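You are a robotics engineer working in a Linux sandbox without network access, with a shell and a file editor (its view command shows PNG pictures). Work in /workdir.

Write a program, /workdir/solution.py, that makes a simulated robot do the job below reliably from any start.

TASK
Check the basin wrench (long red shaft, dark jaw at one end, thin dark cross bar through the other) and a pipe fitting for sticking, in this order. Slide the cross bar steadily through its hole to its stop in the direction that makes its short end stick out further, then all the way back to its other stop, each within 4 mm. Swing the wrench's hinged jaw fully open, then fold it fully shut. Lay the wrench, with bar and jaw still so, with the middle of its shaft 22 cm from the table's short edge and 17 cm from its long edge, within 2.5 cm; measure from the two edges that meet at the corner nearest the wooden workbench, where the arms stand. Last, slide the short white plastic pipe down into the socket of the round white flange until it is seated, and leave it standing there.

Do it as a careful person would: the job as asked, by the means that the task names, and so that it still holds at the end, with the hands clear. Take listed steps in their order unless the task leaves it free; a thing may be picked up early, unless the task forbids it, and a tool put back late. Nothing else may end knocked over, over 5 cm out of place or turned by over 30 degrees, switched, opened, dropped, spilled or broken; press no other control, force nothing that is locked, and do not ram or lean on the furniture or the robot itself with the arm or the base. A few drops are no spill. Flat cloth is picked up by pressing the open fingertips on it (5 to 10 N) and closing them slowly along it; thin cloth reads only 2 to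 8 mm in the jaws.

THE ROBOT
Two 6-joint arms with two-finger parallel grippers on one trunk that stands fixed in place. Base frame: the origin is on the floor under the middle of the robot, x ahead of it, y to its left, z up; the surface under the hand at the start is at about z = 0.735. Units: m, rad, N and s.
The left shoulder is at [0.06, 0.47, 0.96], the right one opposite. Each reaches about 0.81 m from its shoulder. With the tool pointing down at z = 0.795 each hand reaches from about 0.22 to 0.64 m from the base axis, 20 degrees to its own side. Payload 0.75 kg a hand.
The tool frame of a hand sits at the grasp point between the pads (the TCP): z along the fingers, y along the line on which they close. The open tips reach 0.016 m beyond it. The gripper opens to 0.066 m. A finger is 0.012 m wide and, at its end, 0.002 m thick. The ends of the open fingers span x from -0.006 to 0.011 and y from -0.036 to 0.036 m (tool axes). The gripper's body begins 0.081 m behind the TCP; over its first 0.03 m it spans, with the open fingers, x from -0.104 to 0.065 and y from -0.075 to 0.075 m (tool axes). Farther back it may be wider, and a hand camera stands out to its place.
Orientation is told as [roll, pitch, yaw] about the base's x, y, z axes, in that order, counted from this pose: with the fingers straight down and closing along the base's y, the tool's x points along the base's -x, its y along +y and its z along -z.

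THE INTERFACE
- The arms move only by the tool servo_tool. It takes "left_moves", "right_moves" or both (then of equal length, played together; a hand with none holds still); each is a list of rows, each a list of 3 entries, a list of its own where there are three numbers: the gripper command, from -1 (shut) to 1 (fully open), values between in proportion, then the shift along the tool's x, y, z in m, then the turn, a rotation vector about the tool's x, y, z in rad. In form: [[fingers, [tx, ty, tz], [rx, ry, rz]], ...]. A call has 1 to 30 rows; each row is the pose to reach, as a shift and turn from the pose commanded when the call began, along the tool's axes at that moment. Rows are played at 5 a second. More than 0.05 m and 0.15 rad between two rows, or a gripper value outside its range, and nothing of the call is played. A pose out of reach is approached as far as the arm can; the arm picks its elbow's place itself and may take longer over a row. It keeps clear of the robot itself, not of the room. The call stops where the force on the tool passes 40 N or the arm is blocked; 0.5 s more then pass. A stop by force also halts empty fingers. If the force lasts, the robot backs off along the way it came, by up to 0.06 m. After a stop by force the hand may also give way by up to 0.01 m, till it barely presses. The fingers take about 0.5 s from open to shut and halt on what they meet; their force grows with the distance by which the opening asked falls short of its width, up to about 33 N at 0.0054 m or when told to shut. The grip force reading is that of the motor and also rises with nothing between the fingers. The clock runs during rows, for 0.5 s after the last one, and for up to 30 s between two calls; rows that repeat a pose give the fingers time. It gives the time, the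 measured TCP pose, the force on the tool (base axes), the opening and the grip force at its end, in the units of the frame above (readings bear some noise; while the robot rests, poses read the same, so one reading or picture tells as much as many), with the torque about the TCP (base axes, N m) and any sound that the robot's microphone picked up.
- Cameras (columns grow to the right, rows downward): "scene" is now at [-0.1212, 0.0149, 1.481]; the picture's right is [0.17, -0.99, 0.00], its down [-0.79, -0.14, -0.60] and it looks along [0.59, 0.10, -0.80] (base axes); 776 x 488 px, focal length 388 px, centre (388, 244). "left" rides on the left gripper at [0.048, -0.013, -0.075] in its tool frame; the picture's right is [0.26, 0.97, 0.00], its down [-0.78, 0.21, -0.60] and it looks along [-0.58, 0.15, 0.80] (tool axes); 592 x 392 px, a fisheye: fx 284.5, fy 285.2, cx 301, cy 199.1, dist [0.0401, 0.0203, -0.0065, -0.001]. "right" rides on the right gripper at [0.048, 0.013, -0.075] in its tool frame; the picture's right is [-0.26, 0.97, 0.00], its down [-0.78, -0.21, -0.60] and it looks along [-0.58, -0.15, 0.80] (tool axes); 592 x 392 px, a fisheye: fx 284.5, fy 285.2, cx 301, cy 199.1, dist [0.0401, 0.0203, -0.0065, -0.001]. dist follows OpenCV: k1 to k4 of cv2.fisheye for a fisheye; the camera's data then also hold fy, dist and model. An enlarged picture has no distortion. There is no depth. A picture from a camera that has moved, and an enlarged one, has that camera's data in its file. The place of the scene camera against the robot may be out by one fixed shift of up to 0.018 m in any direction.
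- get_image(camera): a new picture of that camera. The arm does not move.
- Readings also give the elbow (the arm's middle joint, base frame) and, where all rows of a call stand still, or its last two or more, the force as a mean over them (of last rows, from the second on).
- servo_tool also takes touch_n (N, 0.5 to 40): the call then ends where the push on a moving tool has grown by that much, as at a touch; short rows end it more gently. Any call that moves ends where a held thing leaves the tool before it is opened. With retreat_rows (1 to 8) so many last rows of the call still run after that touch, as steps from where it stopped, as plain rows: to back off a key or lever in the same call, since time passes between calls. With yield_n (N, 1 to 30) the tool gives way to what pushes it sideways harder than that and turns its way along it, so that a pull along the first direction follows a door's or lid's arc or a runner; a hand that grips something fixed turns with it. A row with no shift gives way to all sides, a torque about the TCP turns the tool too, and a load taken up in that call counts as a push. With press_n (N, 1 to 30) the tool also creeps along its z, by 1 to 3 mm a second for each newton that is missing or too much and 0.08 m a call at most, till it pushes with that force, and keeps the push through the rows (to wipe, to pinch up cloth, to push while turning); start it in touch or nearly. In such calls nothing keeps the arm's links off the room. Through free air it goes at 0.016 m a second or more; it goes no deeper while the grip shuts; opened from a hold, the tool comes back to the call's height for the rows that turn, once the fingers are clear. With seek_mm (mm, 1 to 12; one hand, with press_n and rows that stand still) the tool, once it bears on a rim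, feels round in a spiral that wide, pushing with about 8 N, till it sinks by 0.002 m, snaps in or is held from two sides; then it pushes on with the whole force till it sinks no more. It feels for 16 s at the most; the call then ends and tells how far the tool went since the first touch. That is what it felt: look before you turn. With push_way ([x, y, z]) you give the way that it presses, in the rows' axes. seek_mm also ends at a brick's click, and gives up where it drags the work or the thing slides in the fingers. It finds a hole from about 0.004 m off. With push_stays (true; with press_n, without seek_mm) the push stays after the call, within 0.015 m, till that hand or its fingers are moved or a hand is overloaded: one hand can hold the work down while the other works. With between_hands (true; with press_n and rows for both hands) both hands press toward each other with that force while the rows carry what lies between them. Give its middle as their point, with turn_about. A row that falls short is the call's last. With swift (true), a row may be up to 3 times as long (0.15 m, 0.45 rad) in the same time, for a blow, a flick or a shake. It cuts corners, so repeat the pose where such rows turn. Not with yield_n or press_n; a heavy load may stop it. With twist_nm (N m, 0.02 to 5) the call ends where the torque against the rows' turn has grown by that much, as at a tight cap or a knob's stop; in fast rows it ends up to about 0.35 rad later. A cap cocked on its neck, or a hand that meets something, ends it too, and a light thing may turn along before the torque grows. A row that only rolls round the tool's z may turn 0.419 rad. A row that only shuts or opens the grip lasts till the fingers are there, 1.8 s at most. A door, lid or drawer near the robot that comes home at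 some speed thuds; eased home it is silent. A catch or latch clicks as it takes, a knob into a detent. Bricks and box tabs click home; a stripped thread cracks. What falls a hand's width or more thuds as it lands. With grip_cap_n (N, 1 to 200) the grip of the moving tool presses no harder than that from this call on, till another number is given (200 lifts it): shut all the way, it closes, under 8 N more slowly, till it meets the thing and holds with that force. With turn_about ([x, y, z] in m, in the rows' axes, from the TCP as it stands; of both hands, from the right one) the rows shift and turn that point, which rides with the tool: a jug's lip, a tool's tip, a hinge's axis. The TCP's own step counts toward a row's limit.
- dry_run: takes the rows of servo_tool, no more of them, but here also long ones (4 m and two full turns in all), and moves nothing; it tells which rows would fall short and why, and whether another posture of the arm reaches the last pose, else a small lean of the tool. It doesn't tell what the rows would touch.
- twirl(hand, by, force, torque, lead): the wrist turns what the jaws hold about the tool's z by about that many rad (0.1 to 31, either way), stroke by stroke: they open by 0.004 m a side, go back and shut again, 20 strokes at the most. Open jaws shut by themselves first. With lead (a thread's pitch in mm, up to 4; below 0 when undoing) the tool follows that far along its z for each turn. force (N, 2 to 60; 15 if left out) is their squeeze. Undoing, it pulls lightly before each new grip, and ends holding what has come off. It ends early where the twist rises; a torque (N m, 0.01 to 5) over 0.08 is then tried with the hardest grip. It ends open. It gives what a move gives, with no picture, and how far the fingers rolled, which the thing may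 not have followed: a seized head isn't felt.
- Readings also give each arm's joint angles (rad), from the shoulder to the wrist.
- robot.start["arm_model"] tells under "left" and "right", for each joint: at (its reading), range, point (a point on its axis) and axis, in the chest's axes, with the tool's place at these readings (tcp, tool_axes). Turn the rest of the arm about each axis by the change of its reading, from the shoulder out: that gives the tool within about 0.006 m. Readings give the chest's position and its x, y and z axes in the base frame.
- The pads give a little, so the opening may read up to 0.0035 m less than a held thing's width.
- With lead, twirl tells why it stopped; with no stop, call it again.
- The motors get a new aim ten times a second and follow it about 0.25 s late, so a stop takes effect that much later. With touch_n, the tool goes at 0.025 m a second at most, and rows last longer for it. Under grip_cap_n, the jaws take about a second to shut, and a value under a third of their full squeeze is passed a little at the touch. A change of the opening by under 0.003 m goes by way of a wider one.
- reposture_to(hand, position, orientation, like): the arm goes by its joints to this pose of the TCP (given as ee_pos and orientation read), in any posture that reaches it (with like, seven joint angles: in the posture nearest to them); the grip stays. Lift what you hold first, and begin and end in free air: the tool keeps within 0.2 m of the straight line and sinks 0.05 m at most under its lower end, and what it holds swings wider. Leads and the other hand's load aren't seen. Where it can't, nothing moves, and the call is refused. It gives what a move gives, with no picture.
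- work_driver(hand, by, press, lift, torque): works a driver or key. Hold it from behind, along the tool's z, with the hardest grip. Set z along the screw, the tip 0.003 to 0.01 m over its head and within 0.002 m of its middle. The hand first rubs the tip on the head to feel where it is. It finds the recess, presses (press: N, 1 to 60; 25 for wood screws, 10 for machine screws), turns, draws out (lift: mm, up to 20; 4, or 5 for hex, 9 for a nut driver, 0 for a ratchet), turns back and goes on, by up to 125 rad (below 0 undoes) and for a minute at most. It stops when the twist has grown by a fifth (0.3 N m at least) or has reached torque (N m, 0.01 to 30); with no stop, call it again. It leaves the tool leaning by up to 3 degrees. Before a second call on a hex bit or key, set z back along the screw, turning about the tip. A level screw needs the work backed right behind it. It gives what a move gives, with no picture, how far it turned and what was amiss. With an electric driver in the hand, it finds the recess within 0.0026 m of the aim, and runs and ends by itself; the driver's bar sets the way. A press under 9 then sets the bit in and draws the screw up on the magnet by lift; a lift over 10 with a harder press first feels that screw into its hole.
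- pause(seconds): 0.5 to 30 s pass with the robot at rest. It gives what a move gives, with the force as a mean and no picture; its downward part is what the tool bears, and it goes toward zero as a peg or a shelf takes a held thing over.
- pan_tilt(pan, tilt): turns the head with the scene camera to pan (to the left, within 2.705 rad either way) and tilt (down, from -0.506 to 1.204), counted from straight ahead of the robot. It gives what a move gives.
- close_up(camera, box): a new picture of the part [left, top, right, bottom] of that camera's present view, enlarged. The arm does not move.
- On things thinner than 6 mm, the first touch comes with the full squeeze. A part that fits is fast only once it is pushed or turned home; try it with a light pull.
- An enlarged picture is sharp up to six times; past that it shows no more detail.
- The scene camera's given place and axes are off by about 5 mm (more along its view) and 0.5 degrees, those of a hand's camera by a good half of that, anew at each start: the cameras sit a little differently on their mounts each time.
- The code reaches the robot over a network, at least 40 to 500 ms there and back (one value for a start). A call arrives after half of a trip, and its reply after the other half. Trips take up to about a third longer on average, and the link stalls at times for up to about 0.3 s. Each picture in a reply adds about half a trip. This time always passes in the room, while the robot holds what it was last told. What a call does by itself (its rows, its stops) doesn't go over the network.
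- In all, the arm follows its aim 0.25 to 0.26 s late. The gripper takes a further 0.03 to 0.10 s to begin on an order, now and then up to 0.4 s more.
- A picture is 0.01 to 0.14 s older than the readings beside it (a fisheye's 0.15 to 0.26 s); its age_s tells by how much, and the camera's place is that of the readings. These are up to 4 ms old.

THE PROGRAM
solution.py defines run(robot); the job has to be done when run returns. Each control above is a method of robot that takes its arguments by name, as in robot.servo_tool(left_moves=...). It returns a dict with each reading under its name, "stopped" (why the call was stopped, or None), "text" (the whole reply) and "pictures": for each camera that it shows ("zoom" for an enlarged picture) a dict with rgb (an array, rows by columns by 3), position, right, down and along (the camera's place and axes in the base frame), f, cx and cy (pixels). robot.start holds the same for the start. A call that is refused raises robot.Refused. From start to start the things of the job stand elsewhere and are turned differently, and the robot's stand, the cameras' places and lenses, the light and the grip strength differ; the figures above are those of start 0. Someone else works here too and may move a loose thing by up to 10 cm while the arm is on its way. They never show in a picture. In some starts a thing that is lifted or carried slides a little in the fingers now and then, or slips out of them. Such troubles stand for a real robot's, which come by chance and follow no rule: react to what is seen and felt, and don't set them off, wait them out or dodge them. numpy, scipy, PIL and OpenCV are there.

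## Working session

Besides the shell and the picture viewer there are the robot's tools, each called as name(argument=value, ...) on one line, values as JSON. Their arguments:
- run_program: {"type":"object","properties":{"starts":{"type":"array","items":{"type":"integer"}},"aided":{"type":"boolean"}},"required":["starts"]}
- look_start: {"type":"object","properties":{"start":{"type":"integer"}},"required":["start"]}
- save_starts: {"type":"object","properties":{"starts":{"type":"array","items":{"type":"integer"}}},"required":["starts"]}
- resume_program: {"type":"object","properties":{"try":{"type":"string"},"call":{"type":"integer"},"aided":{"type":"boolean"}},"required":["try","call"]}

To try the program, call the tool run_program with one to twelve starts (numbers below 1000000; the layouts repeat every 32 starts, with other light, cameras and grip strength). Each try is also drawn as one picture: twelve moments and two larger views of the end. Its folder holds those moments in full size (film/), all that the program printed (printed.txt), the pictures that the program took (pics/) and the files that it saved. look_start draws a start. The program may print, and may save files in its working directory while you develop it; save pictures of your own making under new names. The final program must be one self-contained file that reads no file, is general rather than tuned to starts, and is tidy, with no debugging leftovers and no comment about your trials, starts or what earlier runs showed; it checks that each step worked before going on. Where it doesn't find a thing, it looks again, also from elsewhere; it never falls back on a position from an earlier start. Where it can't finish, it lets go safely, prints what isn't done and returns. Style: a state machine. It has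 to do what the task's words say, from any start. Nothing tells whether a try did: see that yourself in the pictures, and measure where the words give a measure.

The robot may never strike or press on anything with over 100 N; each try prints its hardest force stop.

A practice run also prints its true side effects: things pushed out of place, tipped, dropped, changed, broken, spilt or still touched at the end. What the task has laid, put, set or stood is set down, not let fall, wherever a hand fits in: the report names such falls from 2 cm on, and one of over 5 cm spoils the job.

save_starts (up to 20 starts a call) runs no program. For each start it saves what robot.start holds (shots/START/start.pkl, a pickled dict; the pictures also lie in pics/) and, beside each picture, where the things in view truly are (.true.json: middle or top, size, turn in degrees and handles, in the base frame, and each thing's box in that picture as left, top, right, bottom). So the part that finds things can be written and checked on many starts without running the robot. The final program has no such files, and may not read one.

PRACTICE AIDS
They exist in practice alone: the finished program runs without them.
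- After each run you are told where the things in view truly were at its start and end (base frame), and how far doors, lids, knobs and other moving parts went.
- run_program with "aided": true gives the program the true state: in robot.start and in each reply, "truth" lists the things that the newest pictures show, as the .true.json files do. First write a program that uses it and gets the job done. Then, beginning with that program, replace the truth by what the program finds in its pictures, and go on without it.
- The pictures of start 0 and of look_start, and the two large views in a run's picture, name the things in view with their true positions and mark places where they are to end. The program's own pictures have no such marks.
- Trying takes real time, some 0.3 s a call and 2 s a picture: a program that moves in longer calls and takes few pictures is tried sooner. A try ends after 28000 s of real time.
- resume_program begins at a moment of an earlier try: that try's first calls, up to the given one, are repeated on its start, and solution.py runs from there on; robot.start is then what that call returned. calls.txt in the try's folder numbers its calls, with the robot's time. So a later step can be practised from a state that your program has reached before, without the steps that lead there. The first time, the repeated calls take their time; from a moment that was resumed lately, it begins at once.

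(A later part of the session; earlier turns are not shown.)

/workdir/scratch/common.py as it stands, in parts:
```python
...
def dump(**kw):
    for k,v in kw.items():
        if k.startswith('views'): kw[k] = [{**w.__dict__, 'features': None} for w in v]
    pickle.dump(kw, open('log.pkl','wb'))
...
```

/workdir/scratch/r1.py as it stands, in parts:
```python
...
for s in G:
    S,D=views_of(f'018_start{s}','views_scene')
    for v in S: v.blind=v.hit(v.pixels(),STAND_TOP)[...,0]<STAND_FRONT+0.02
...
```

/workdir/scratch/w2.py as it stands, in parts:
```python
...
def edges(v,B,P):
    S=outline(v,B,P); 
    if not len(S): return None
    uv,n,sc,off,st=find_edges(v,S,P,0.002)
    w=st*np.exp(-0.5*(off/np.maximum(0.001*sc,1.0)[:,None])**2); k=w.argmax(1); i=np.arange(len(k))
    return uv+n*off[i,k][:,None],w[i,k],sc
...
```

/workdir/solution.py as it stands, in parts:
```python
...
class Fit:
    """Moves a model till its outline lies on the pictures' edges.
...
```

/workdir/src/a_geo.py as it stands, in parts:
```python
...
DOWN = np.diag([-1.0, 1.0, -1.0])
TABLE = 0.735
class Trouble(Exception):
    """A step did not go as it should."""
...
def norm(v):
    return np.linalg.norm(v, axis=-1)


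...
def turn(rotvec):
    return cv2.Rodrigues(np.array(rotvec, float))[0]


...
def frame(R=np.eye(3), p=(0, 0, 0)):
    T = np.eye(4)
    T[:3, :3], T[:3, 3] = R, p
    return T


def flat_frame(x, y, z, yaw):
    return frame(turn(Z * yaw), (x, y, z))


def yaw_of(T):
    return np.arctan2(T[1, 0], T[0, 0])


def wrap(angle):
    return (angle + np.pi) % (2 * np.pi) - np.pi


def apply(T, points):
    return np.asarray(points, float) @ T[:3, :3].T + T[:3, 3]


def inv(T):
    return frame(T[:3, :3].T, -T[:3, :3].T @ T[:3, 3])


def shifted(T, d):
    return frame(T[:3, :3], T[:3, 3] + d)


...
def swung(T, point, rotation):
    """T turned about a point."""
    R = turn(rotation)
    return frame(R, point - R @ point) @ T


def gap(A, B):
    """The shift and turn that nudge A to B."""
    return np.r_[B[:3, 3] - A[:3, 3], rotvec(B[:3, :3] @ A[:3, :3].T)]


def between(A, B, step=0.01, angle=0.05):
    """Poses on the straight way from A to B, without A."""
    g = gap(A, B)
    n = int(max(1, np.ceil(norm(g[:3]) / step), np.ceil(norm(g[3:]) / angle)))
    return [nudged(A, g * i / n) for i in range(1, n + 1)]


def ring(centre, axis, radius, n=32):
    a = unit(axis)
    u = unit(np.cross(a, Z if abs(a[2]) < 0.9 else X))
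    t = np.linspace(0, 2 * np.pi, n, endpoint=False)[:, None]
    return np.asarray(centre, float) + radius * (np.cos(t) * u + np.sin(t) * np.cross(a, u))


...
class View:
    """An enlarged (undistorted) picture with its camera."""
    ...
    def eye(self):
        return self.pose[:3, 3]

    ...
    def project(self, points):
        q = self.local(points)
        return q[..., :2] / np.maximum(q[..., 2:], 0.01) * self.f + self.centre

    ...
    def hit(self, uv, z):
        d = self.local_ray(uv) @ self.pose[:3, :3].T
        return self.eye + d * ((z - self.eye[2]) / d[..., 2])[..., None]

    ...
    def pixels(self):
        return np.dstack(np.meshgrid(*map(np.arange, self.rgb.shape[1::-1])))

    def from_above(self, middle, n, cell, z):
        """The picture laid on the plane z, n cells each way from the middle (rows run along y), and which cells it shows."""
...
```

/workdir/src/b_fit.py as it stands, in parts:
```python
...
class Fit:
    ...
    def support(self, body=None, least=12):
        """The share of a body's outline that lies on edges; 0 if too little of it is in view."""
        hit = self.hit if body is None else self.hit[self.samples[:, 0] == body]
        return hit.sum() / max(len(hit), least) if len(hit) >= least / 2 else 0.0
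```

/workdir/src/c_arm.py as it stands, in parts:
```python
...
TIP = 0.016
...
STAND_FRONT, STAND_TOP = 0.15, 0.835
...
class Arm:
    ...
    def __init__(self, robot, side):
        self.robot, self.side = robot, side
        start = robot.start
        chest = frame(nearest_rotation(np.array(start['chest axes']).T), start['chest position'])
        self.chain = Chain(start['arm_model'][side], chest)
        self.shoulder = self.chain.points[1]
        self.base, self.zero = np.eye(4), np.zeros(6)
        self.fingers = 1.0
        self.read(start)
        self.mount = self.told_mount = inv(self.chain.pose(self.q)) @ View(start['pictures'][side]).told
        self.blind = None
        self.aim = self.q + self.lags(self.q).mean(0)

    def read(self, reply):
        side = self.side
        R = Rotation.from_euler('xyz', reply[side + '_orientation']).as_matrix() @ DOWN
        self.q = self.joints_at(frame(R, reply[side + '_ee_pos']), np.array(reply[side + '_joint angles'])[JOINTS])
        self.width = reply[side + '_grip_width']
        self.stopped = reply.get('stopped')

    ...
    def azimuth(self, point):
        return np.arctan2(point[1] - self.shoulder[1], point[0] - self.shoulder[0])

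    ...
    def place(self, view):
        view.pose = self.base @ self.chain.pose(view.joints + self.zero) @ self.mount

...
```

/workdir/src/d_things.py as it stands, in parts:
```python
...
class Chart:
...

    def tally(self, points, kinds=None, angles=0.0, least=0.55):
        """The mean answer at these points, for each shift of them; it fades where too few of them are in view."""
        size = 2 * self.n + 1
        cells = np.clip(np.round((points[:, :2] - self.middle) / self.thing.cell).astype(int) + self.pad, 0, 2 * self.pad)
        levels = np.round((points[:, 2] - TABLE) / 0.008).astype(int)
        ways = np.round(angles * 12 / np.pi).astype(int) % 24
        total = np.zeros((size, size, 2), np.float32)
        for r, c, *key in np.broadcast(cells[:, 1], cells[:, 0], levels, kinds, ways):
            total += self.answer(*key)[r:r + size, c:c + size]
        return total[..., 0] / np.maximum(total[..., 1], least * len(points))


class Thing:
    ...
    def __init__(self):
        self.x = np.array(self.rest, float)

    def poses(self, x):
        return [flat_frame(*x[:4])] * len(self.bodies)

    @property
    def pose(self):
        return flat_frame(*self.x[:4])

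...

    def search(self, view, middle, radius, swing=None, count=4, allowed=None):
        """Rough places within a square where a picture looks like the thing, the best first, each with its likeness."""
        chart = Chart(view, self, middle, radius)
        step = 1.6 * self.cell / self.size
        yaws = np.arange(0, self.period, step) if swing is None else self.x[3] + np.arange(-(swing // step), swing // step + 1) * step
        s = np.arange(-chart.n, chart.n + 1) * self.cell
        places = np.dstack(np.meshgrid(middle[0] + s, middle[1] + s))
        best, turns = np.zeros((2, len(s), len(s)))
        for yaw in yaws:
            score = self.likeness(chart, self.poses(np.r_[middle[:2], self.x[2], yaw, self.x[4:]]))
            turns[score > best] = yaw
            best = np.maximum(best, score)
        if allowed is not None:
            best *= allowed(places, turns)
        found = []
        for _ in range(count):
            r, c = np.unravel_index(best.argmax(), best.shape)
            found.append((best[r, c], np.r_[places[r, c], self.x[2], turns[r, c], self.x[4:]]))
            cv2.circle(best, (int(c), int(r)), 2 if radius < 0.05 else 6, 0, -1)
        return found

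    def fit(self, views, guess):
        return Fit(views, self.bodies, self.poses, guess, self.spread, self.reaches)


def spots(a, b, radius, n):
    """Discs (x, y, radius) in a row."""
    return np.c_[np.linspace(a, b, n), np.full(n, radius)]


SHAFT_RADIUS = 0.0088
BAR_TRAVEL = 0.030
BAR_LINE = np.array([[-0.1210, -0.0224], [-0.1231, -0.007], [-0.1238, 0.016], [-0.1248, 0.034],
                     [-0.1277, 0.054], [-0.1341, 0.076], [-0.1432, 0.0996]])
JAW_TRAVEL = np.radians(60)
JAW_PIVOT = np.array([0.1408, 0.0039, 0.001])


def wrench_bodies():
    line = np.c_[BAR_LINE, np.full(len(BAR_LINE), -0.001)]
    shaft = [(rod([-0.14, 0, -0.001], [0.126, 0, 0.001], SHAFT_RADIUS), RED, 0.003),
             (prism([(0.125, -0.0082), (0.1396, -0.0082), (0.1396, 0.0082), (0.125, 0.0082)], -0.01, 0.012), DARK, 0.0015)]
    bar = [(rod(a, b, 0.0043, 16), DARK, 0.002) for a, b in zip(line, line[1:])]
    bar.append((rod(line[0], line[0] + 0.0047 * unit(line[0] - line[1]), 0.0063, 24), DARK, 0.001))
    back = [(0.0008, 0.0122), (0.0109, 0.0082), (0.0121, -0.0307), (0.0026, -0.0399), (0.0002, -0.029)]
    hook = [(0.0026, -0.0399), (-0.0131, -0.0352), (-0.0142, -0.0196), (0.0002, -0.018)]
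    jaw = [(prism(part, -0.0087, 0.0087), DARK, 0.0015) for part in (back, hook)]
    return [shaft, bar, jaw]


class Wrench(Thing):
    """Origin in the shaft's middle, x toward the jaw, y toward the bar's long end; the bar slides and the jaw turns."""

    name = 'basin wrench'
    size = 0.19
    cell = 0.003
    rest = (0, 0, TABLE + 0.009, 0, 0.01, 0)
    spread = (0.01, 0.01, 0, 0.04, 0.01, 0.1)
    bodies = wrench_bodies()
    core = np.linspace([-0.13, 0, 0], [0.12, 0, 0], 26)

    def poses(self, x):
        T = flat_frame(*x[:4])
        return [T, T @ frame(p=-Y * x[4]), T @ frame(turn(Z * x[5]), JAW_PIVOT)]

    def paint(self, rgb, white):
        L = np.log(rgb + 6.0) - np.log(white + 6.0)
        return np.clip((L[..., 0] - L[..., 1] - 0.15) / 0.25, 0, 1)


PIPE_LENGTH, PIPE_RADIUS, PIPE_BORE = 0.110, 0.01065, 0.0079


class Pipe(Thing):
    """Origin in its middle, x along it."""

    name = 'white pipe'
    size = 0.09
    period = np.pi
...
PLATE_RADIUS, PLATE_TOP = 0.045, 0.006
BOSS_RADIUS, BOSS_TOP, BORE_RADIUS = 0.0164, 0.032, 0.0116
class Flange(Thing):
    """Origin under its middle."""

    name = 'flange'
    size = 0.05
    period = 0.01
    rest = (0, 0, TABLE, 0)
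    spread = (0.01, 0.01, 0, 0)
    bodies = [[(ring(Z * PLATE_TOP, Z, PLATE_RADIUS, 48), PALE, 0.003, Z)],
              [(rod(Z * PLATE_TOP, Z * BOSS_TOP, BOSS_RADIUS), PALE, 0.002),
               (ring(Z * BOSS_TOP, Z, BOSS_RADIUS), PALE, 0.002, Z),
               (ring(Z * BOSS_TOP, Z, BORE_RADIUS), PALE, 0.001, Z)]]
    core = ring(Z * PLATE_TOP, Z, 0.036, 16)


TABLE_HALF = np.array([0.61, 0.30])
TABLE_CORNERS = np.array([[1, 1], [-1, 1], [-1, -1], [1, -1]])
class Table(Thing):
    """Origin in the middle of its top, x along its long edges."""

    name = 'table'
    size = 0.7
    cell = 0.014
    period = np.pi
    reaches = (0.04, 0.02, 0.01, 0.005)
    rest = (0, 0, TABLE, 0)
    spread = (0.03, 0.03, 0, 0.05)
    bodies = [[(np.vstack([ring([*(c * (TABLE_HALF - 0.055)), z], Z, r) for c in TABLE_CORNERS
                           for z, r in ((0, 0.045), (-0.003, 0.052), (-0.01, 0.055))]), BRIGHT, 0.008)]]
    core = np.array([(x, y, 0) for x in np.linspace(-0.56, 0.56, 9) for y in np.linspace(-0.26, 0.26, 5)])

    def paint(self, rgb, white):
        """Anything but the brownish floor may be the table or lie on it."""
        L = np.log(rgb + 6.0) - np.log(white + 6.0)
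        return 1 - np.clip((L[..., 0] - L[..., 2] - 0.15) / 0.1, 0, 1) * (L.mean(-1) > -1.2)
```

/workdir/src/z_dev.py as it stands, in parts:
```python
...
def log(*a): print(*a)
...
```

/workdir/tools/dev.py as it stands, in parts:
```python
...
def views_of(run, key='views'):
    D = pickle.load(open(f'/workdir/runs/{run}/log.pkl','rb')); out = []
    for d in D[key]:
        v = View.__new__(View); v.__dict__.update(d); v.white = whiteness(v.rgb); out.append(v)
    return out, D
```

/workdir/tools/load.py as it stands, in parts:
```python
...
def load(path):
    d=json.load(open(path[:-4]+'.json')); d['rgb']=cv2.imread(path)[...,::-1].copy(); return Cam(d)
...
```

View /workdir/scratch/a.png

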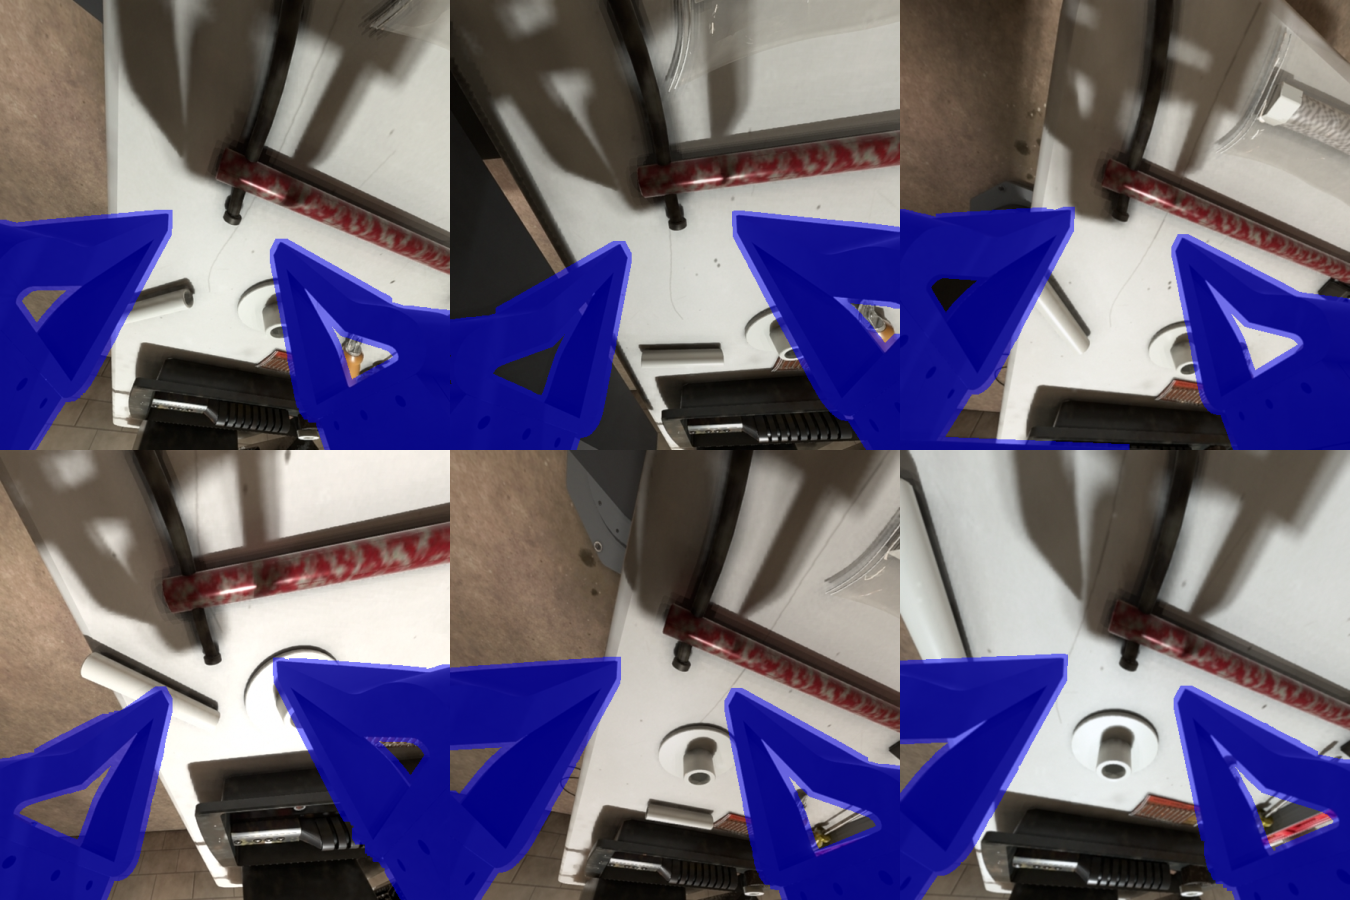

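```bash
cd /workdir && python3 - <<'E'
s=open('src/d_things.py').read()
s=s.replace("""    def tally(self, points, kinds=None, angles=0.0, least=0.55):""","""    def tally(self, points, kinds=None, angles=0.0):""")
s=s.replace("""        return total[..., 0] / np.maximum(total[..., 1], least * len(points))""",
"""        return total[..., 0] / np.maximum(total[..., 1], max(0.55 * total[self.n, self.n, 1], 0.2 * len(points)))""")
s=s.replace('''    def fit(self, views, guess):
        return Fit(views, self.bodies, self.poses, guess, self.spread, self.reaches)


def spots(a, b, radius, n):
    """Discs (x, y, radius) in a row."""
    return np.c_[np.linspace(a, b, n), np.full(n, radius)]
''','''    def fit(self, views, guess):
        return Fit(views, self.bodies, self.poses, guess, self.spread, self.reaches)

    def sightings(self, views, *square, **options):
        """Fits to the views from the places that a search of the first one gives, the best first, each with its score."""
        found = [(likeness, self.fit(views, x)) for likeness, x in self.search(views[0], *square, **options) if likeness > 0.02]
        return sorted(((likeness * fit.support(), fit) for likeness, fit in found), key=first_of, reverse=True)

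    def adopt(self, views, fit):
        self.x = fit.x

    def track(self, views, radius=0.025, swing=0.25):
        """Looks for the thing near its last place. Tells whether it is there."""
        for score, fit in self.sightings(views, self.x, radius, swing)[:1]:
            log('   track', self.name, round(float(score), 2), [round(float(fit.support(b)), 2) for b in range(len(self.bodies))], ((fit.x - self.x) * 1000).round(1))  # dev
            if score > self.least_score and fit.support() > self.least_support:
                self.adopt(views, fit)
                return True
        return False

    def discs(self, x=None, top=True):
        """The room that it takes, as rows of x, y, the height of its top or bottom, and a radius."""
        poses = self.poses(self.x if x is None else x)
        return np.vstack([np.c_[apply(T, d[:, :3])[:, :2], TABLE + d[:, 2] * top, d[:, 3]] for T, d in zip(poses, self.room)])


def spots(a, b, height, radius, n=1):
    return np.c_[np.linspace(a, b, n), np.full(n, height), np.full(n, radius)]
''')
s=s.replace('''    core = np.linspace([-0.13, 0, 0], [0.12, 0, 0], 26)

''','''    core = np.linspace([-0.13, 0, 0], [0.12, 0, 0], 26)
    room = [spots((-0.133, 0), (0.135, 0), 0.02, 0.01, 24),
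            np.vstack([spots(a, b, 0.014, 0.006, 3)[:2] for a, b in zip(BAR_LINE, BAR_LINE[1:])] + [spots(BAR_LINE[-1], 0, 0.014, 0.006)]),
            spots((0.002, 0.002), (-0.001, -0.026), 0.02, 0.014, 3)]
    least_score, least_support = 0.1, 0.4
    seen = (False, False)

    def adopt(self, views, fit):
        """Tries the bar and the jaw all along their ways; one that is not seen well stays as it was."""
        last, self.seen = self.x, []
        for body, j, travel, sure in ((1, 4, BAR_TRAVEL, 0.001), (2, 5, JAW_TRAVEL, 0.02)):
            if fit.support(body) > 0:
                starts = [np.where(np.arange(6) == j, value, fit.x) for value in np.linspace(0, travel, 5)]
                fit = max([fit] + [self.fit(views, x) for x in starts], key=lambda f: f.support(body) * (-0.15 < f.x[j] / travel < 1.15))
            self.seen.append(fit.support(body) > 0.5 and fit.doubt[j] < sure)
        log('   parts', [round(float(fit.support(b)), 2) for b in range(3)], (fit.doubt * 1000).round(1), 'slide', round(fit.x[4] * 1000, 1), 'jaw', round(np.degrees(fit.x[5]), 1))  # dev
        self.x = np.r_[fit.x[:4], np.where(self.seen, fit.x[4:], last[4:])]

''')
s=s.replace('''    halo = ''','''    room = [spots((-0.046, 0), (0.046, 0), 2 * PIPE_RADIUS, 0.012, 9)]
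    least_score, least_support = 0.1, 0.55
    halo = ''')
s=s.replace('''    core = ring(Z * PLATE_TOP, Z, 0.036, 16)
''','''    core = ring(Z * PLATE_TOP, Z, 0.036, 16)
    room = [spots((0, 0), 0, PLATE_TOP, PLATE_RADIUS), spots((0, 0), 0, BOSS_TOP, BOSS_RADIUS)]
    least_score, least_support = 0.2, 0.55
''')
s=s.replace("spread = (0.03, 0.03, 0, 0.05)","spread = (0.03, 0.03, 0.015, 0.05)")
s=s.replace("""    period = 0.01
""","""    period = 0.0
""")
s=s.replace("""        yaws = np.arange(0, self.period, step) if swing is None else self.x[3] + np.arange(-(swing // step), swing // step + 1) * step
""","""        n = int(min(swing, self.period / 2) / step + 0.5)
        yaws = self.x[3] + np.arange(-n, n + 1) * step
""")
s=s.replace("def search(self, view, middle, radius, swing=None, count=4, allowed=None):","def search(self, view, middle, radius, swing=np.pi, count=4, allowed=None):")
s=s.replace("""        for _ in range(count):
            r, c""","""        for _ in range(count):
            r, c""")
s=s.rstrip('\n')+'''

    def inside(self, points):
        """How far points lie within its edges."""
        local = (np.asarray(points)[..., :2] - self.x[:2]) @ self.pose[:2, :2]
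        return (TABLE_HALF - np.abs(local)).min(-1)


'''
open('src/d_things.py','w').write(s)
E
cat > src/e_bench.py <<'E'
# ---------------------------------------------------------------- the table as the scene camera sees it

GOAL_FROM_EDGES = np.array([0.22, 0.17])
TILES = [np.array([0.43, y]) for y in (0, -0.3, 0.3)]
MAP_MIDDLE, MAP_CELLS, MAP_CELL = np.array([0.45, 0.0]), 330, 0.002
LOW_CLUTTER, TALL_CLUTTER = 0.025, 0.06


def signed_distance(mask):
    mask = mask.astype(np.uint8)
    return (cv2.distanceTransform(1 - mask, cv2.DIST_L2, 5) - cv2.distanceTransform(mask, cv2.DIST_L2, 5)) * MAP_CELL


class Bench:
    """The table, the job's things on it, and a map of all else that lies there."""

    def __init__(self, robot):
        self.robot = robot
        self.table, self.wrench, self.pipe, self.flange = Table(), Wrench(), Pipe(), Flange()
        self.things = [self.wrench, self.flange, self.pipe]
        self.whole = self.goal = None
        self.lift = 0.0
        self.reserved = np.zeros((0, 4))

    def look(self, middle=None, half=0.0):
        size = self.robot.start['pictures']['scene']['rgb'].shape[1::-1]
        box = [0, 0, *size]
        if middle is not None:
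            uv = self.whole.project(np.c_[middle[:2] + TABLE_CORNERS * half, np.full(4, TABLE)])
            box = np.r_[np.clip(uv.min(0), 0, np.subtract(size, 60)), np.clip(uv.max(0), 60, size)].round().astype(int).tolist()
        view = View(self.robot.close_up(camera='scene', box=box)['pictures']['zoom'])
        view.pose = shifted(view.told, Z * self.lift)
        view.blind = view.hit(view.pixels(), STAND_TOP)[..., 0] < STAND_FRONT + 0.02
        return view

    def tiles(self):
        return [self.look(middle, (0.25, 0.3)) for middle in TILES]

    def find_table(self):
        """Finds the table, the camera's true height over it, and the wrench's goal by the corner nearest the robot."""
        def before_robot(places, yaws):
            return places[..., 0] - TABLE_HALF[0] * abs(np.cos(yaws)) - TABLE_HALF[1] * abs(np.sin(yaws)) > -0.1

        self.whole = self.look()
        found = self.table.sightings([self.whole], np.array([0.6, 0]), 0.8, allowed=before_robot)
        if not found or found[0][1].support() < 0.4:
            raise Trouble('the table is not found')
        fit = self.table.fit([self.whole] + self.tiles(), found[0][1].x)
        self.lift += TABLE - fit.x[2]
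        self.table.x = np.r_[fit.x[:2], TABLE, fit.x[3]]
        corner = min(TABLE_CORNERS, key=lambda c: norm(apply(self.table.pose, [*c * TABLE_HALF, 0])[:2]))
        self.goal = apply(self.table.pose, [*corner * (TABLE_HALF - GOAL_FROM_EDGES), 0])
        log('table', self.table.x.round(4), round(float(fit.support()), 2), 'lift', round(self.lift, 4), 'goal', self.goal.round(4))  # dev

    def on_table(self, places, yaws):
        return self.table.inside(places) > 0

    def confirm(self, thing):
        """Tells whether a close picture shows the thing at its last known place."""
        return thing.placed and thing.track([self.look(thing.x, thing.size + 0.01)])

    def find(self, thing, views, middles, radius):
        """Searches pictures for a thing, and takes the best place that it was not shown to be away from."""
        found = [(score, fit, view) for view, middle in zip(views, middles)
                 for score, fit in thing.sightings([view], middle, radius, allowed=self.on_table)]
        log('   find', thing.name, [(round(float(s), 2), round(float(f.support()), 2), f.x[:2].round(3).tolist()) for s, f, _ in sorted(found, key=first_of, reverse=True)[:5]])  # dev
        for score, fit, view in sorted(found, key=first_of, reverse=True):
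            if score > 1.5 * thing.least_score and fit.support() > thing.least_support and not thing.refuted(fit.x):
                thing.adopt([view], fit)
                thing.placed = True
                return True
        return False

    def map_clutter(self, views):
        """Maps the distance to whatever else lies on the table, and to the big dark things, which are tall."""
        size = 2 * MAP_CELLS + 1
        busy, dark, own = np.zeros((3, size, size), np.uint8)
        for view in views:
            rgb, shown = view.from_above(MAP_MIDDLE, MAP_CELLS, MAP_CELL, TABLE)
            L = (np.log(rgb + 6.0) - np.log(view.white + 6.0)).astype(np.float32)
            light = L.mean(2)
            sharp = np.abs(light - cv2.GaussianBlur(light, (0, 0), 1.5)) > 0.09
            busy |= shown & (sharp | (np.ptp(L, axis=2) > 0.6) | (light < -1.7))
            dark |= shown & (light < -1.5)
        for x, y, top, radius in np.vstack([thing.discs() for thing in self.things]):
            for point in (np.array([x, y]), views[0].hit(views[0].project([x, y, top]), TABLE)[:2]):
                cv2.circle(own, self.cells(point).tolist(), int((radius + 0.005 + 0.6 * (top - TABLE)) / MAP_CELL), 1, -1)
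        s = np.arange(-MAP_CELLS, MAP_CELLS + 1) * MAP_CELL
        counts = (own == 0) & (self.table.inside(np.dstack(np.meshgrid(s, s)) + MAP_MIDDLE) > 0.022)
        busy = cv2.morphologyEx(busy * counts, cv2.MORPH_CLOSE, np.ones((5, 5)))
        _, patches, stats, _ = cv2.connectedComponentsWithStats(busy)
        low = (stats[:, cv2.CC_STAT_AREA] > 60)[patches] & (patches > 0)
        tall = cv2.blur((dark * counts).astype(np.float32), (31, 31)) > 0.42
        self.clutter = [(signed_distance(low) + 0.003, LOW_CLUTTER), (signed_distance(tall), TALL_CLUTTER)]

    def cells(self, points):
        return np.clip(np.round((points[..., :2] - MAP_MIDDLE) / MAP_CELL).astype(int) + MAP_CELLS, 0, 2 * MAP_CELLS)

    def clutter_gap(self, discs):
        """How far discs (x, y, the height of their bottom, radius) keep from the clutter."""
        c, r = self.cells(discs).T
        return min(np.maximum(distance[r, c] - discs[:, 3], discs[:, 2] - TABLE - top).min() for distance, top in self.clutter)

    def crowding(self, discs, *but):
        """Grows as discs near the clutter or the job's things."""
        others = np.vstack([np.zeros((0, 4))] + [thing.discs() for thing in self.things if thing not in but])
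        return 0.5 * nearness(self.clutter_gap(discs)) + nearness(disc_gap(discs, others))

    def exposure(self, discs):
        """Grows as a thing nears the table's rim or goes out of sight behind the robot's stand."""
        rim = (self.table.inside(discs) - discs[:, 3]).min()
        return nearness((rim - 0.01) / 4) + 0.3 * nearness((discs[:, 0].min() - STAND_FRONT - 0.04) / 4)


def disc_gap(discs, others):
    apart = norm(discs[:, None, :2] - others[:, :2]) - discs[:, None, 3] - others[:, 3]
    return np.maximum(apart, discs[:, None, 2] - others[:, 2]).min(initial=1.0)


def nearness(distance):
    return max(0.0, 1 - distance / 0.006) ** 2


E
python3 - <<'E'
s=open('/workdir/src/d_things.py').read()
s=s.replace("""        self.x = np.array(self.rest, float)

""","""        self.x = np.array(self.rest, float)
        self.placed = False
        self.misses = []

""")
s=s.replace('''    def discs(self''','''    def refuted(self, x):
        """Whether a hand's camera has twice failed to see it there."""
        return sum(norm(x[:2] - miss[:2]) < 0.02 for miss in self.misses) > 1

    def discs(self''')
open('/workdir/src/d_things.py','w').write(s)
E
cat > src/f_plan.py <<'E'
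# ---------------------------------------------------------------- choosing grips and places

HOVER, LIFT = 0.055, 0.012
TIP_FLOOR = TABLE + 0.0025
HAND_DISCS = np.array([(x, y, -0.081) for x in np.linspace(-0.094, 0.055, 5) for y in np.linspace(-0.065, 0.065, 5)])

Grip = collections.namedtuple('Grip', 'point closing opening width floor leans rolls')
Plan = collections.namedtuple('Plan', 'cost arm thing part grip hold')
NO_PLAN = Plan(np.inf, *[None] * 5)

BAR_GRIPS = [Grip((-0.1206, -0.023, -0.001), 0.1, 0.030, 0.0089, TIP_FLOOR, (0, -0.15, 0.15), (0, -0.12, 0.12))]
JAW_GRIPS = [Grip((-0.001, -0.028, 0), 0, 0.044, 0.026, TIP_FLOOR + 0.001, (0, -0.2, 0.2, -0.4, 0.4), (0, -0.15, 0.15))]
SHAFT_GRIPS = [Grip((x, 0, 0), np.pi / 2, 0.030, 0.016, TIP_FLOOR - 0.0005, (0, -0.25, 0.25, -0.45, 0.45), (0, -0.15, 0.15))
               for x in (0, -0.02, 0.02)]
BOSS_GRIPS = [Grip((0, 0, 0.022), closing, 0.05, 0.031, TABLE + 0.011, (0, -0.3, 0.3, -0.55, 0.55), (0,))
              for closing in np.arange(0, 3.1, np.pi / 6)]
PIPE_GRIPS = [Grip((0, 0, 0), np.pi / 2, 0.042, 0.0195, TIP_FLOOR - 0.0005, (0, -0.25, 0.25, -0.5, 0.5), (0, -0.15, 0.15))]
SEATING_GRIPS = [PIPE_GRIPS[0]._replace(point=(x, 0, 0), leans=(-0.35, -0.55)) for x in (-0.008, 0.008)]
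CARRYING_GRIPS = {Wrench: SHAFT_GRIPS, Flange: BOSS_GRIPS, Pipe: PIPE_GRIPS}


def pinch(point, closing, lean, roll, grip):
    """The tool's pose with the point between the fingers and their lowest corner at the grip's floor."""
    R = turn(Z * (closing - np.pi / 2)) @ turn(X * roll) @ turn(Y * lean) @ DOWN
    lowest = min(R[2] @ [x, y * grip.opening / 2, 0] for x in (-0.005, 0.005) for y in (-1, 1))
    depth = (point[2] + lowest - grip.floor) / -R[2, 2]
    return frame(R, point - R @ [0.004, 0, TIP - depth])


def pinches(part, grip):
    """The ways to take a grip of a part that lies at this pose, each with a cost for its slant."""
    point = apply(part, grip.point)
    for flip, lean, roll in itertools.product((0, np.pi), grip.leans, grip.rolls):
        yield 0.6 * abs(lean) + 2.5 * abs(roll), pinch(point, yaw_of(part) + grip.closing + flip, lean, roll, grip)


def hand_discs(T, opening):
    """The room that the open fingers and the hand's body take."""
    fingers = [(0.003, side * (opening / 2 + out), z, radius) for side in (-1, 1)
               for out, z, radius in ((0.001, TIP, 0.005), (0.003, TIP - 0.008, 0.007), (0.006, TIP - 0.02, 0.01))]
    discs = np.vstack([fingers, np.c_[HAND_DISCS, np.full(len(HAND_DISCS), 0.012)]])
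    return np.c_[apply(T, discs[:, :3]), discs[:, 3]]


def raised(T, height):
    return shifted(T, Z * height)


def bar_stroke(x, T, slide):
    return between(T, shifted(T, turn(Z * x[3]) @ Y * (x[4] - slide)), 0.0018)


def jaw_stroke(x, T, angle):
    pivot = apply(flat_frame(*x[:4]), JAW_PIVOT)
    return [swung(T, pivot, Z * a) for a in np.linspace(0, angle - x[5], int(abs(angle - x[5]) / 0.05) + 2)[1:]]


def upright(place, azimuth):
    """The pose of the pipe with its +x end down at a place."""
    R = turn(Z * azimuth)
    return frame(np.array([-Z, R @ Y, R @ X]).T, place + Z * PIPE_LENGTH / 2)


def cheapest(options, rough, *finer, most=250):
    """The option with the least sum of costs, and that sum. The finer costs are reckoned only while an option may still win."""
    best, least = None, np.inf
    for cost, option in sorted(((rough(option), option) for option in options), key=first_of)[:most]:
        for more in finer:
            if cost < least - 0.05:
                cost += more(option)
            else:
                break
        else:
            if cost < least:
                best, least = option, cost
    return least, best


class Planner:
    """Weighs arms, grips and places. A cost under 1 is easy; over 2, something is in the way or hard to reach."""

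    def __init__(self, bench, arms):
        self.bench, self.arms = bench, arms
        self.failed = []

    def grudge(self, arm, T):
        return sum(other is arm and norm(gap(T, F) * [10, 10, 10, 1, 1, 1]) < 0.2 for other, F in self.failed) * 0.6

    def plan(self, thing, x, body, grips, motion, afterwards=None):
        """The best arm and grip for a motion, which gives the tool's poses that follow the pose of the grip."""
        part = thing.poses(x)[body]

        def reach(option):
            arm, grip, _, T = option
            poses = motion(T)
            return arm.cost([raised(T, HOVER), T] + poses + [raised(poses[-1], HOVER)]) + self.grudge(arm, T)

        def room(option):
            _, grip, _, T = option
            return self.bench.crowding(np.vstack([hand_discs(P, grip.opening) for P in [T] + motion(T)]), thing)

        def rest(option):
            return afterwards(option[0], inv(part) @ option[3]) if afterwards else 0.0

        options = [(arm, grip, slant + 0.03 * k, T) for k, grip in enumerate(grips) for slant, T in pinches(part, grip) for arm in self.arms]
        cost, option = cheapest(options, lambda option: option[2], reach, room, rest)
        if option is None:
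            return NO_PLAN
        arm, grip, _, T = option
        return Plan(cost, arm, thing, body, grip, inv(part) @ T)

    def sliding(self, x, slide):
        wrench = self.bench.wrench
        plan = self.plan(wrench, x, 1, BAR_GRIPS, lambda T: bar_stroke(x, T, slide)[-1:])
        swept = wrench.discs(np.r_[x[:4], slide, x[5]], top=False)[len(wrench.room[0]):-len(wrench.room[2])]
        return plan._replace(cost=plan.cost + 0.5 * self.bench.crowding(swept, wrench))

    def swinging(self, x, angle):
        return self.plan(self.bench.wrench, x, 2, JAW_GRIPS, lambda T: jaw_stroke(x, T, angle)[::-6][::-1])

    def carrying(self, thing, target):
        move = flat_frame(*target[:4]) @ inv(thing.pose)
        return self.plan(thing, thing.x, 0, CARRYING_GRIPS[type(thing)], lambda T: between(T, move @ T, 0.15, 0.8))

    def seat(self, arm, hold):
        """The cost and the tool's pose for seating the pipe, with the tool at this pose in the pipe's frame."""
        bench = self.bench
        down = np.eye(4) if hold[0, 2] > 0 else flat_frame(0, 0, 0, np.pi)
        poses = [upright(bench.flange.x[:3] + Z * PLATE_TOP, a) @ down @ hold for a in np.arange(-np.pi, np.pi, 0.17)]
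        return cheapest(poses, lambda T: abs(wrap(np.arctan2(T[1, 2], T[0, 2]) - arm.azimuth(T[:3, 3]))) * 0.2,
                        lambda T: arm.cost([raised(T, HOVER), T, T @ frame(p=-Z * 0.04)]),
                        lambda T: bench.crowding(hand_discs(T, 0.03), bench.pipe), most=16)

    def seating_cost(self):
        """A function that gives the plan for seating the pipe from a place."""
        known = {}

        def afterwards(arm, hold):
            key = arm.side, round(abs(hold[0, 2]), 2), round(hold[0, 3] * np.sign(hold[0, 2]), 2)
            if key not in known:
                known[key] = self.seat(arm, hold)[0]
            return known[key]

        return lambda x: self.plan(self.bench.pipe, x, 0, SEATING_GRIPS, lambda T: [T], afterwards)

    def places(self, thing, middle, radius, step, swing):
        s = np.arange(-(radius // step), radius // step + 1) * step
        turns = np.arange(-(swing // 0.2), swing // 0.2 + 1) * 0.2
        return [np.r_[middle[:2] + (dx, dy), thing.x[2], thing.x[3] + a, thing.x[4:]]
                for dx, dy, a in itertools.product(s, s, turns) if np.hypot(dx, dy) <= radius]

    def effort(self, thing, x):
        return 2 * norm((x - thing.x)[:2]) + 0.2 * abs(x[3] - thing.x[3])

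    def free_place(self, thing, options, avoid, *finer):
        """The cost and the best of these places to carry a thing to, clear of all else and of the discs to avoid."""
        bench = self.bench

        def rough(x):
            discs = thing.discs(x, top=False)
            return self.effort(thing, x) + bench.exposure(discs) + bench.crowding(discs, thing) + nearness(disc_gap(discs, avoid))

        return cheapest(options, rough, *finer, lambda x: self.carrying(thing, x).cost)

    def berth(self, flange_home):
        """How the wrench is to lie at the goal. Being in the way counts against the pipe's and the flange's present places."""
        bench = self.bench
        wrench, pipe, flange = bench.wrench, bench.pipe, bench.flange

        def rough(x):
            discs = wrench.discs(x, top=False)
            in_way = disc_gap(discs, flange.discs())
            shift = max(0.0, 0.008 - disc_gap(discs, flange.discs(flange_home)))
            return (self.effort(wrench, x) + (norm((x - bench.goal)[:2]) / 0.012) ** 2 + bench.exposure(discs)
                    + nearness(bench.clutter_gap(discs)) + min(1.0, nearness(disc_gap(discs, pipe.discs()) - 0.006))
                    + min(nearness(in_way - 0.002), 1 + (shift / 0.028) ** 4))

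        def reach(x):
            move = flat_frame(*x[:4]) @ inv(wrench.pose)
            ways = [(slant, T, arm) for slant, T in pinches(wrench.pose, SHAFT_GRIPS[0]) for arm in self.arms]
            return cheapest(ways, first_of, lambda way: way[2].cost([way[1], move @ way[1]]))[0]

        return cheapest(self.places(wrench, bench.goal, 0.0121, 0.004, 1.3), rough, reach)


E
sed -i 's/norm((x - bench.goal)\[:2\])/norm(x[:2] - bench.goal[:2])/' src/f_plan.py
cat > scratch/s3.py <<'E'
import sys; sys.path.insert(0,'tools'); from dev import *
class FakeRobot:
    def __init__(s,n): s.start=pickle.load(open(f'shots/{n%32}/start.pkl','rb'))
def offline(s):
    S,D=views_of(f'018_start{s}','views_scene'); r=FakeRobot(s); b=Bench(r)
    def look(middle=None,half=0):
        v=S[0] if middle is None else S[2] if middle is TILES[0] else S[1] if middle is TILES[1] else S[3]
        v.pose=shifted(v.told,Z*b.lift); v.blind=v.hit(v.pixels(),STAND_TOP)[...,0]<STAND_FRONT+0.02; return v
    b.look=look; b.find_table(); V=b.tiles()
    for t in b.things: b.find(t,V,TILES,0.25)
    b.map_clutter(V); b.look=None; b.robot=None
    return b,V,D,r
def draw(b,V,extra=()):
    pic=np.zeros((661,661,3),np.uint8)
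    for v in V:
        rgb,shown=v.from_above(MAP_MIDDLE,MAP_CELLS,MAP_CELL,TABLE); pic[shown]=rgb[shown]
    for (d,_),c in zip(b.clutter,((0,0,127),(0,127,0))): pic[d<0]=pic[d<0]*0.5+c
    pic=cv2.resize(pic,None,fx=2,fy=2)
    for discs,c in [(t.discs(),(255,0,255)) for t in b.things]+list(extra):
        for x,y,z,r in discs: cv2.circle(pic,(((np.array([x,y])-MAP_MIDDLE)/MAP_CELL+MAP_CELLS+0.5)*2).astype(int).tolist(),int(r/MAP_CELL*2),c,1)
    c,r=b.cells(b.goal)*2; cv2.drawMarker(pic,(int(c),int(r)),(255,0,0))
    return pic[max(0,r-260):r+260,max(0,c-260):c+260][::-1].transpose(1,0,2)[::-1]
if __name__=='__main__':
    for s in (33,37,60,50,54,42):
        t=time.time(); b,V,D,r=offline(s); print(s,round(time.time()-t,1))
        for v in V+[b.whole]: v.features=None
        pickle.dump((b.table.x,b.goal,b.lift,[t.x for t in b.things],b.clutter,[v.__dict__ for v in V]),open(f'scratch/bench{s}.pkl','wb'))
E
python3 scratch/s3.py
```

```text
table [ 0.7464 -0.0861  0.735  -0.7747] 0.76 lift 0.0032 goal [0.3768 0.0938 0.735 ]
   find basin wrench [(0.42, 0.69, [0.351, 0.18]), (0.4, 0.68, [0.351, 0.18]), (0.18, 0.51, [0.673, 0.241]), (0.15, 0.39, [0.676, 0.238]), (0.13, 0.43, [0.66, 0.252])]
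   parts [0.55, 0.71, 0.94] [ 0.1  0.1  0.   1.2  0.4 14.6] slide 6.7 jaw -0.4
   find flange [(0.63, 0.94, [0.417, 0.077]), (0.63, 0.93, [0.417, 0.077]), (0.17, 0.45, [0.395, 0.076]), (0.17, 0.34, [0.384, 0.083]), (0.14, 0.43, [0.507, 0.157])]
   find white pipe [(0.49, 0.91, [0.356, -0.058]), (0.48, 0.85, [0.356, -0.058]), (0.32, 0.74, [0.356, -0.067]), (0.24, 0.71, [0.356, -0.038]), (0.21, 0.69, [0.356, -0.067])]
33 15.2
table [ 0.4259 -0.5972  0.735  -1.5668] 0.73 lift -0.0027 goal [ 0.2944 -0.2078  0.735 ]
   find basin wrench [(0.31, 0.52, [0.355, -0.099]), (0.3, 0.49, [0.355, -0.1]), (0.17, 0.39, [0.331, -0.1]), (0.17, 0.4, [0.284, -0.102]), (0.16, 0.42, [0.279, -0.102])]
   parts [0.48, 0.59, 0.34] [ 0.2  0.1  0.   1.3  0.4 34.1] slide 1.0 jaw 10.2
   find flange [(0.42, 0.72, [0.363, -0.278]), (0.22, 0.53, [0.561, -0.02]), (0.21, 0.51, [0.515, -0.01]), (0.18, 0.36, [0.342, -0.255]), (0.13, 0.3, [0.342, -0.25])]
   find white pipe [(0.39, 0.95, [0.236, -0.319]), (0.15, 0.49, [0.513, -0.218]), (0.11, 0.33, [0.24, -0.235]), (0.08, 0.23, [0.219, -0.163]), (0.07, 0.22, [0.238, -0.223])]
37 13.8
table [ 0.547  -0.0467  0.735  -1.5678] 0.75 lift 0.01 goal [0.4158 0.3429 0.735 ]
   find basin wrench [(0.46, 0.74, [0.421, 0.445]), (0.1, 0.34, [0.444, 0.445]), (0.1, 0.33, [0.403, 0.444]), (0.07, 0.3, [0.381, 0.443]), (0.02, 0.26, [0.647, 0.2])]
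   parts [0.67, 0.72, 0.95] [ 0.2  0.1  0.   1.3  0.4 13.7] slide 7.8 jaw -2.5
   find flange [(0.62, 0.91, [0.455, 0.284]), (0.28, 0.61, [0.674, -0.407]), (0.24, 0.51, [0.633, -0.26]), (0.2, 0.5, [0.638, -0.236]), (0.2, 0.51, [0.673, 0.524])]
   find white pipe [(0.47, 0.93, [0.289, 0.299]), (0.36, 0.64, [0.631, 0.312]), (0.31, 0.65, [0.634, 0.303]), (0.15, 0.29, [0.282, 0.292]), (0.14, 0.67, [0.557, -0.234])]
60 13.7
table [ 0.7847 -0.1313  0.735  -0.7789] 0.77 lift 0.009 goal [0.4158 0.0502 0.735 ]
   find basin wrench [(0.47, 0.78, [0.45, 0.074]), (0.46, 0.76, [0.45, 0.074]), (0.15, 0.4, [0.43, 0.053]), (0.11, 0.4, [0.463, 0.088]), (0.11, 0.41, [0.464, 0.088])]
   parts [0.63, 0.94, 0.91] [ 0.2  0.2  0.   1.6  0.7 16.5] slide 7.7 jaw -0.6
   find flange [(0.68, 0.95, [0.492, -0.029]), (0.23, 0.62, [0.479, 0.356]), (0.21, 0.49, [0.447, 0.352]), (0.16, 0.43, [0.418, 0.349]), (0.16, 0.31, [0.458, -0.021])]
   find white pipe [(0.34, 0.86, [0.396, -0.101]), (0.34, 0.86, [0.396, -0.101]), (0.32, 0.78, [0.391, -0.096]), (0.28, 0.73, [0.391, -0.096]), (0.21, 0.63, [0.401, -0.097])]
50 13.6
table [ 0.7877 -0.1495  0.735  -0.7895] 0.8 lift 0.0121 goal [0.4208 0.0359 0.735 ]
   find basin wrench [(0.39, 0.69, [0.349, 0.117]), (0.36, 0.7, [0.349, 0.117]), (0.13, 0.38, [0.303, 0.07]), (0.13, 0.39, [0.318, 0.085]), (0.13, 0.4, [0.333, 0.101])]
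   parts [0.59, 0.64, 0.94] [ 0.1  0.1  0.   1.2  0.4 14.5] slide 7.1 jaw -0.4
   find flange [(0.67, 0.97, [0.401, -0.013]), (0.23, 0.63, [0.487, 0.341]), (0.22, 0.6, [0.477, 0.354]), (0.2, 0.5, [0.455, 0.337]), (0.2, 0.55, [0.464, 0.313])]
   find white pipe [(0.61, 0.91, [0.529, -0.08]), (0.56, 0.93, [0.529, -0.08]), (0.44, 0.8, [0.516, -0.073]), (0.35, 0.64, [0.536, -0.072]), (0.34, 0.76, [0.516, -0.073])]
54 13.6
table [ 0.792  -0.1379  0.735  -0.7811] 0.78 lift 0.0165 goal [0.4235 0.0444 0.735 ]
   find basin wrench [(0.46, 0.75, [0.443, 0.153]), (0.43, 0.72, [0.443, 0.153]), (0.13, 0.4, [0.437, 0.146]), (0.12, 0.4, [0.456, 0.166]), (0.12, 0.39, [0.436, 0.146])]
   parts [0.59, 0.78, 0.98] [ 0.1  0.1  0.   1.2  0.4 16. ] slide 7.4 jaw -1.6
   find flange [(0.66, 0.94, [0.461, 0.001]), (0.23, 0.61, [0.488, 0.35]), (0.19, 0.49, [0.455, 0.346]), (0.19, 0.52, [0.465, 0.322]), (0.18, 0.43, [0.439, 0.002])]
   find white pipe [(0.29, 0.79, [0.311, -0.051]), (0.22, 0.65, [0.314, -0.054]), (0.21, 0.62, [0.314, -0.054]), (0.2, 0.76, [0.423, 0.309]), (0.19, 0.7, [0.305, -0.058])]
42 14.3
```

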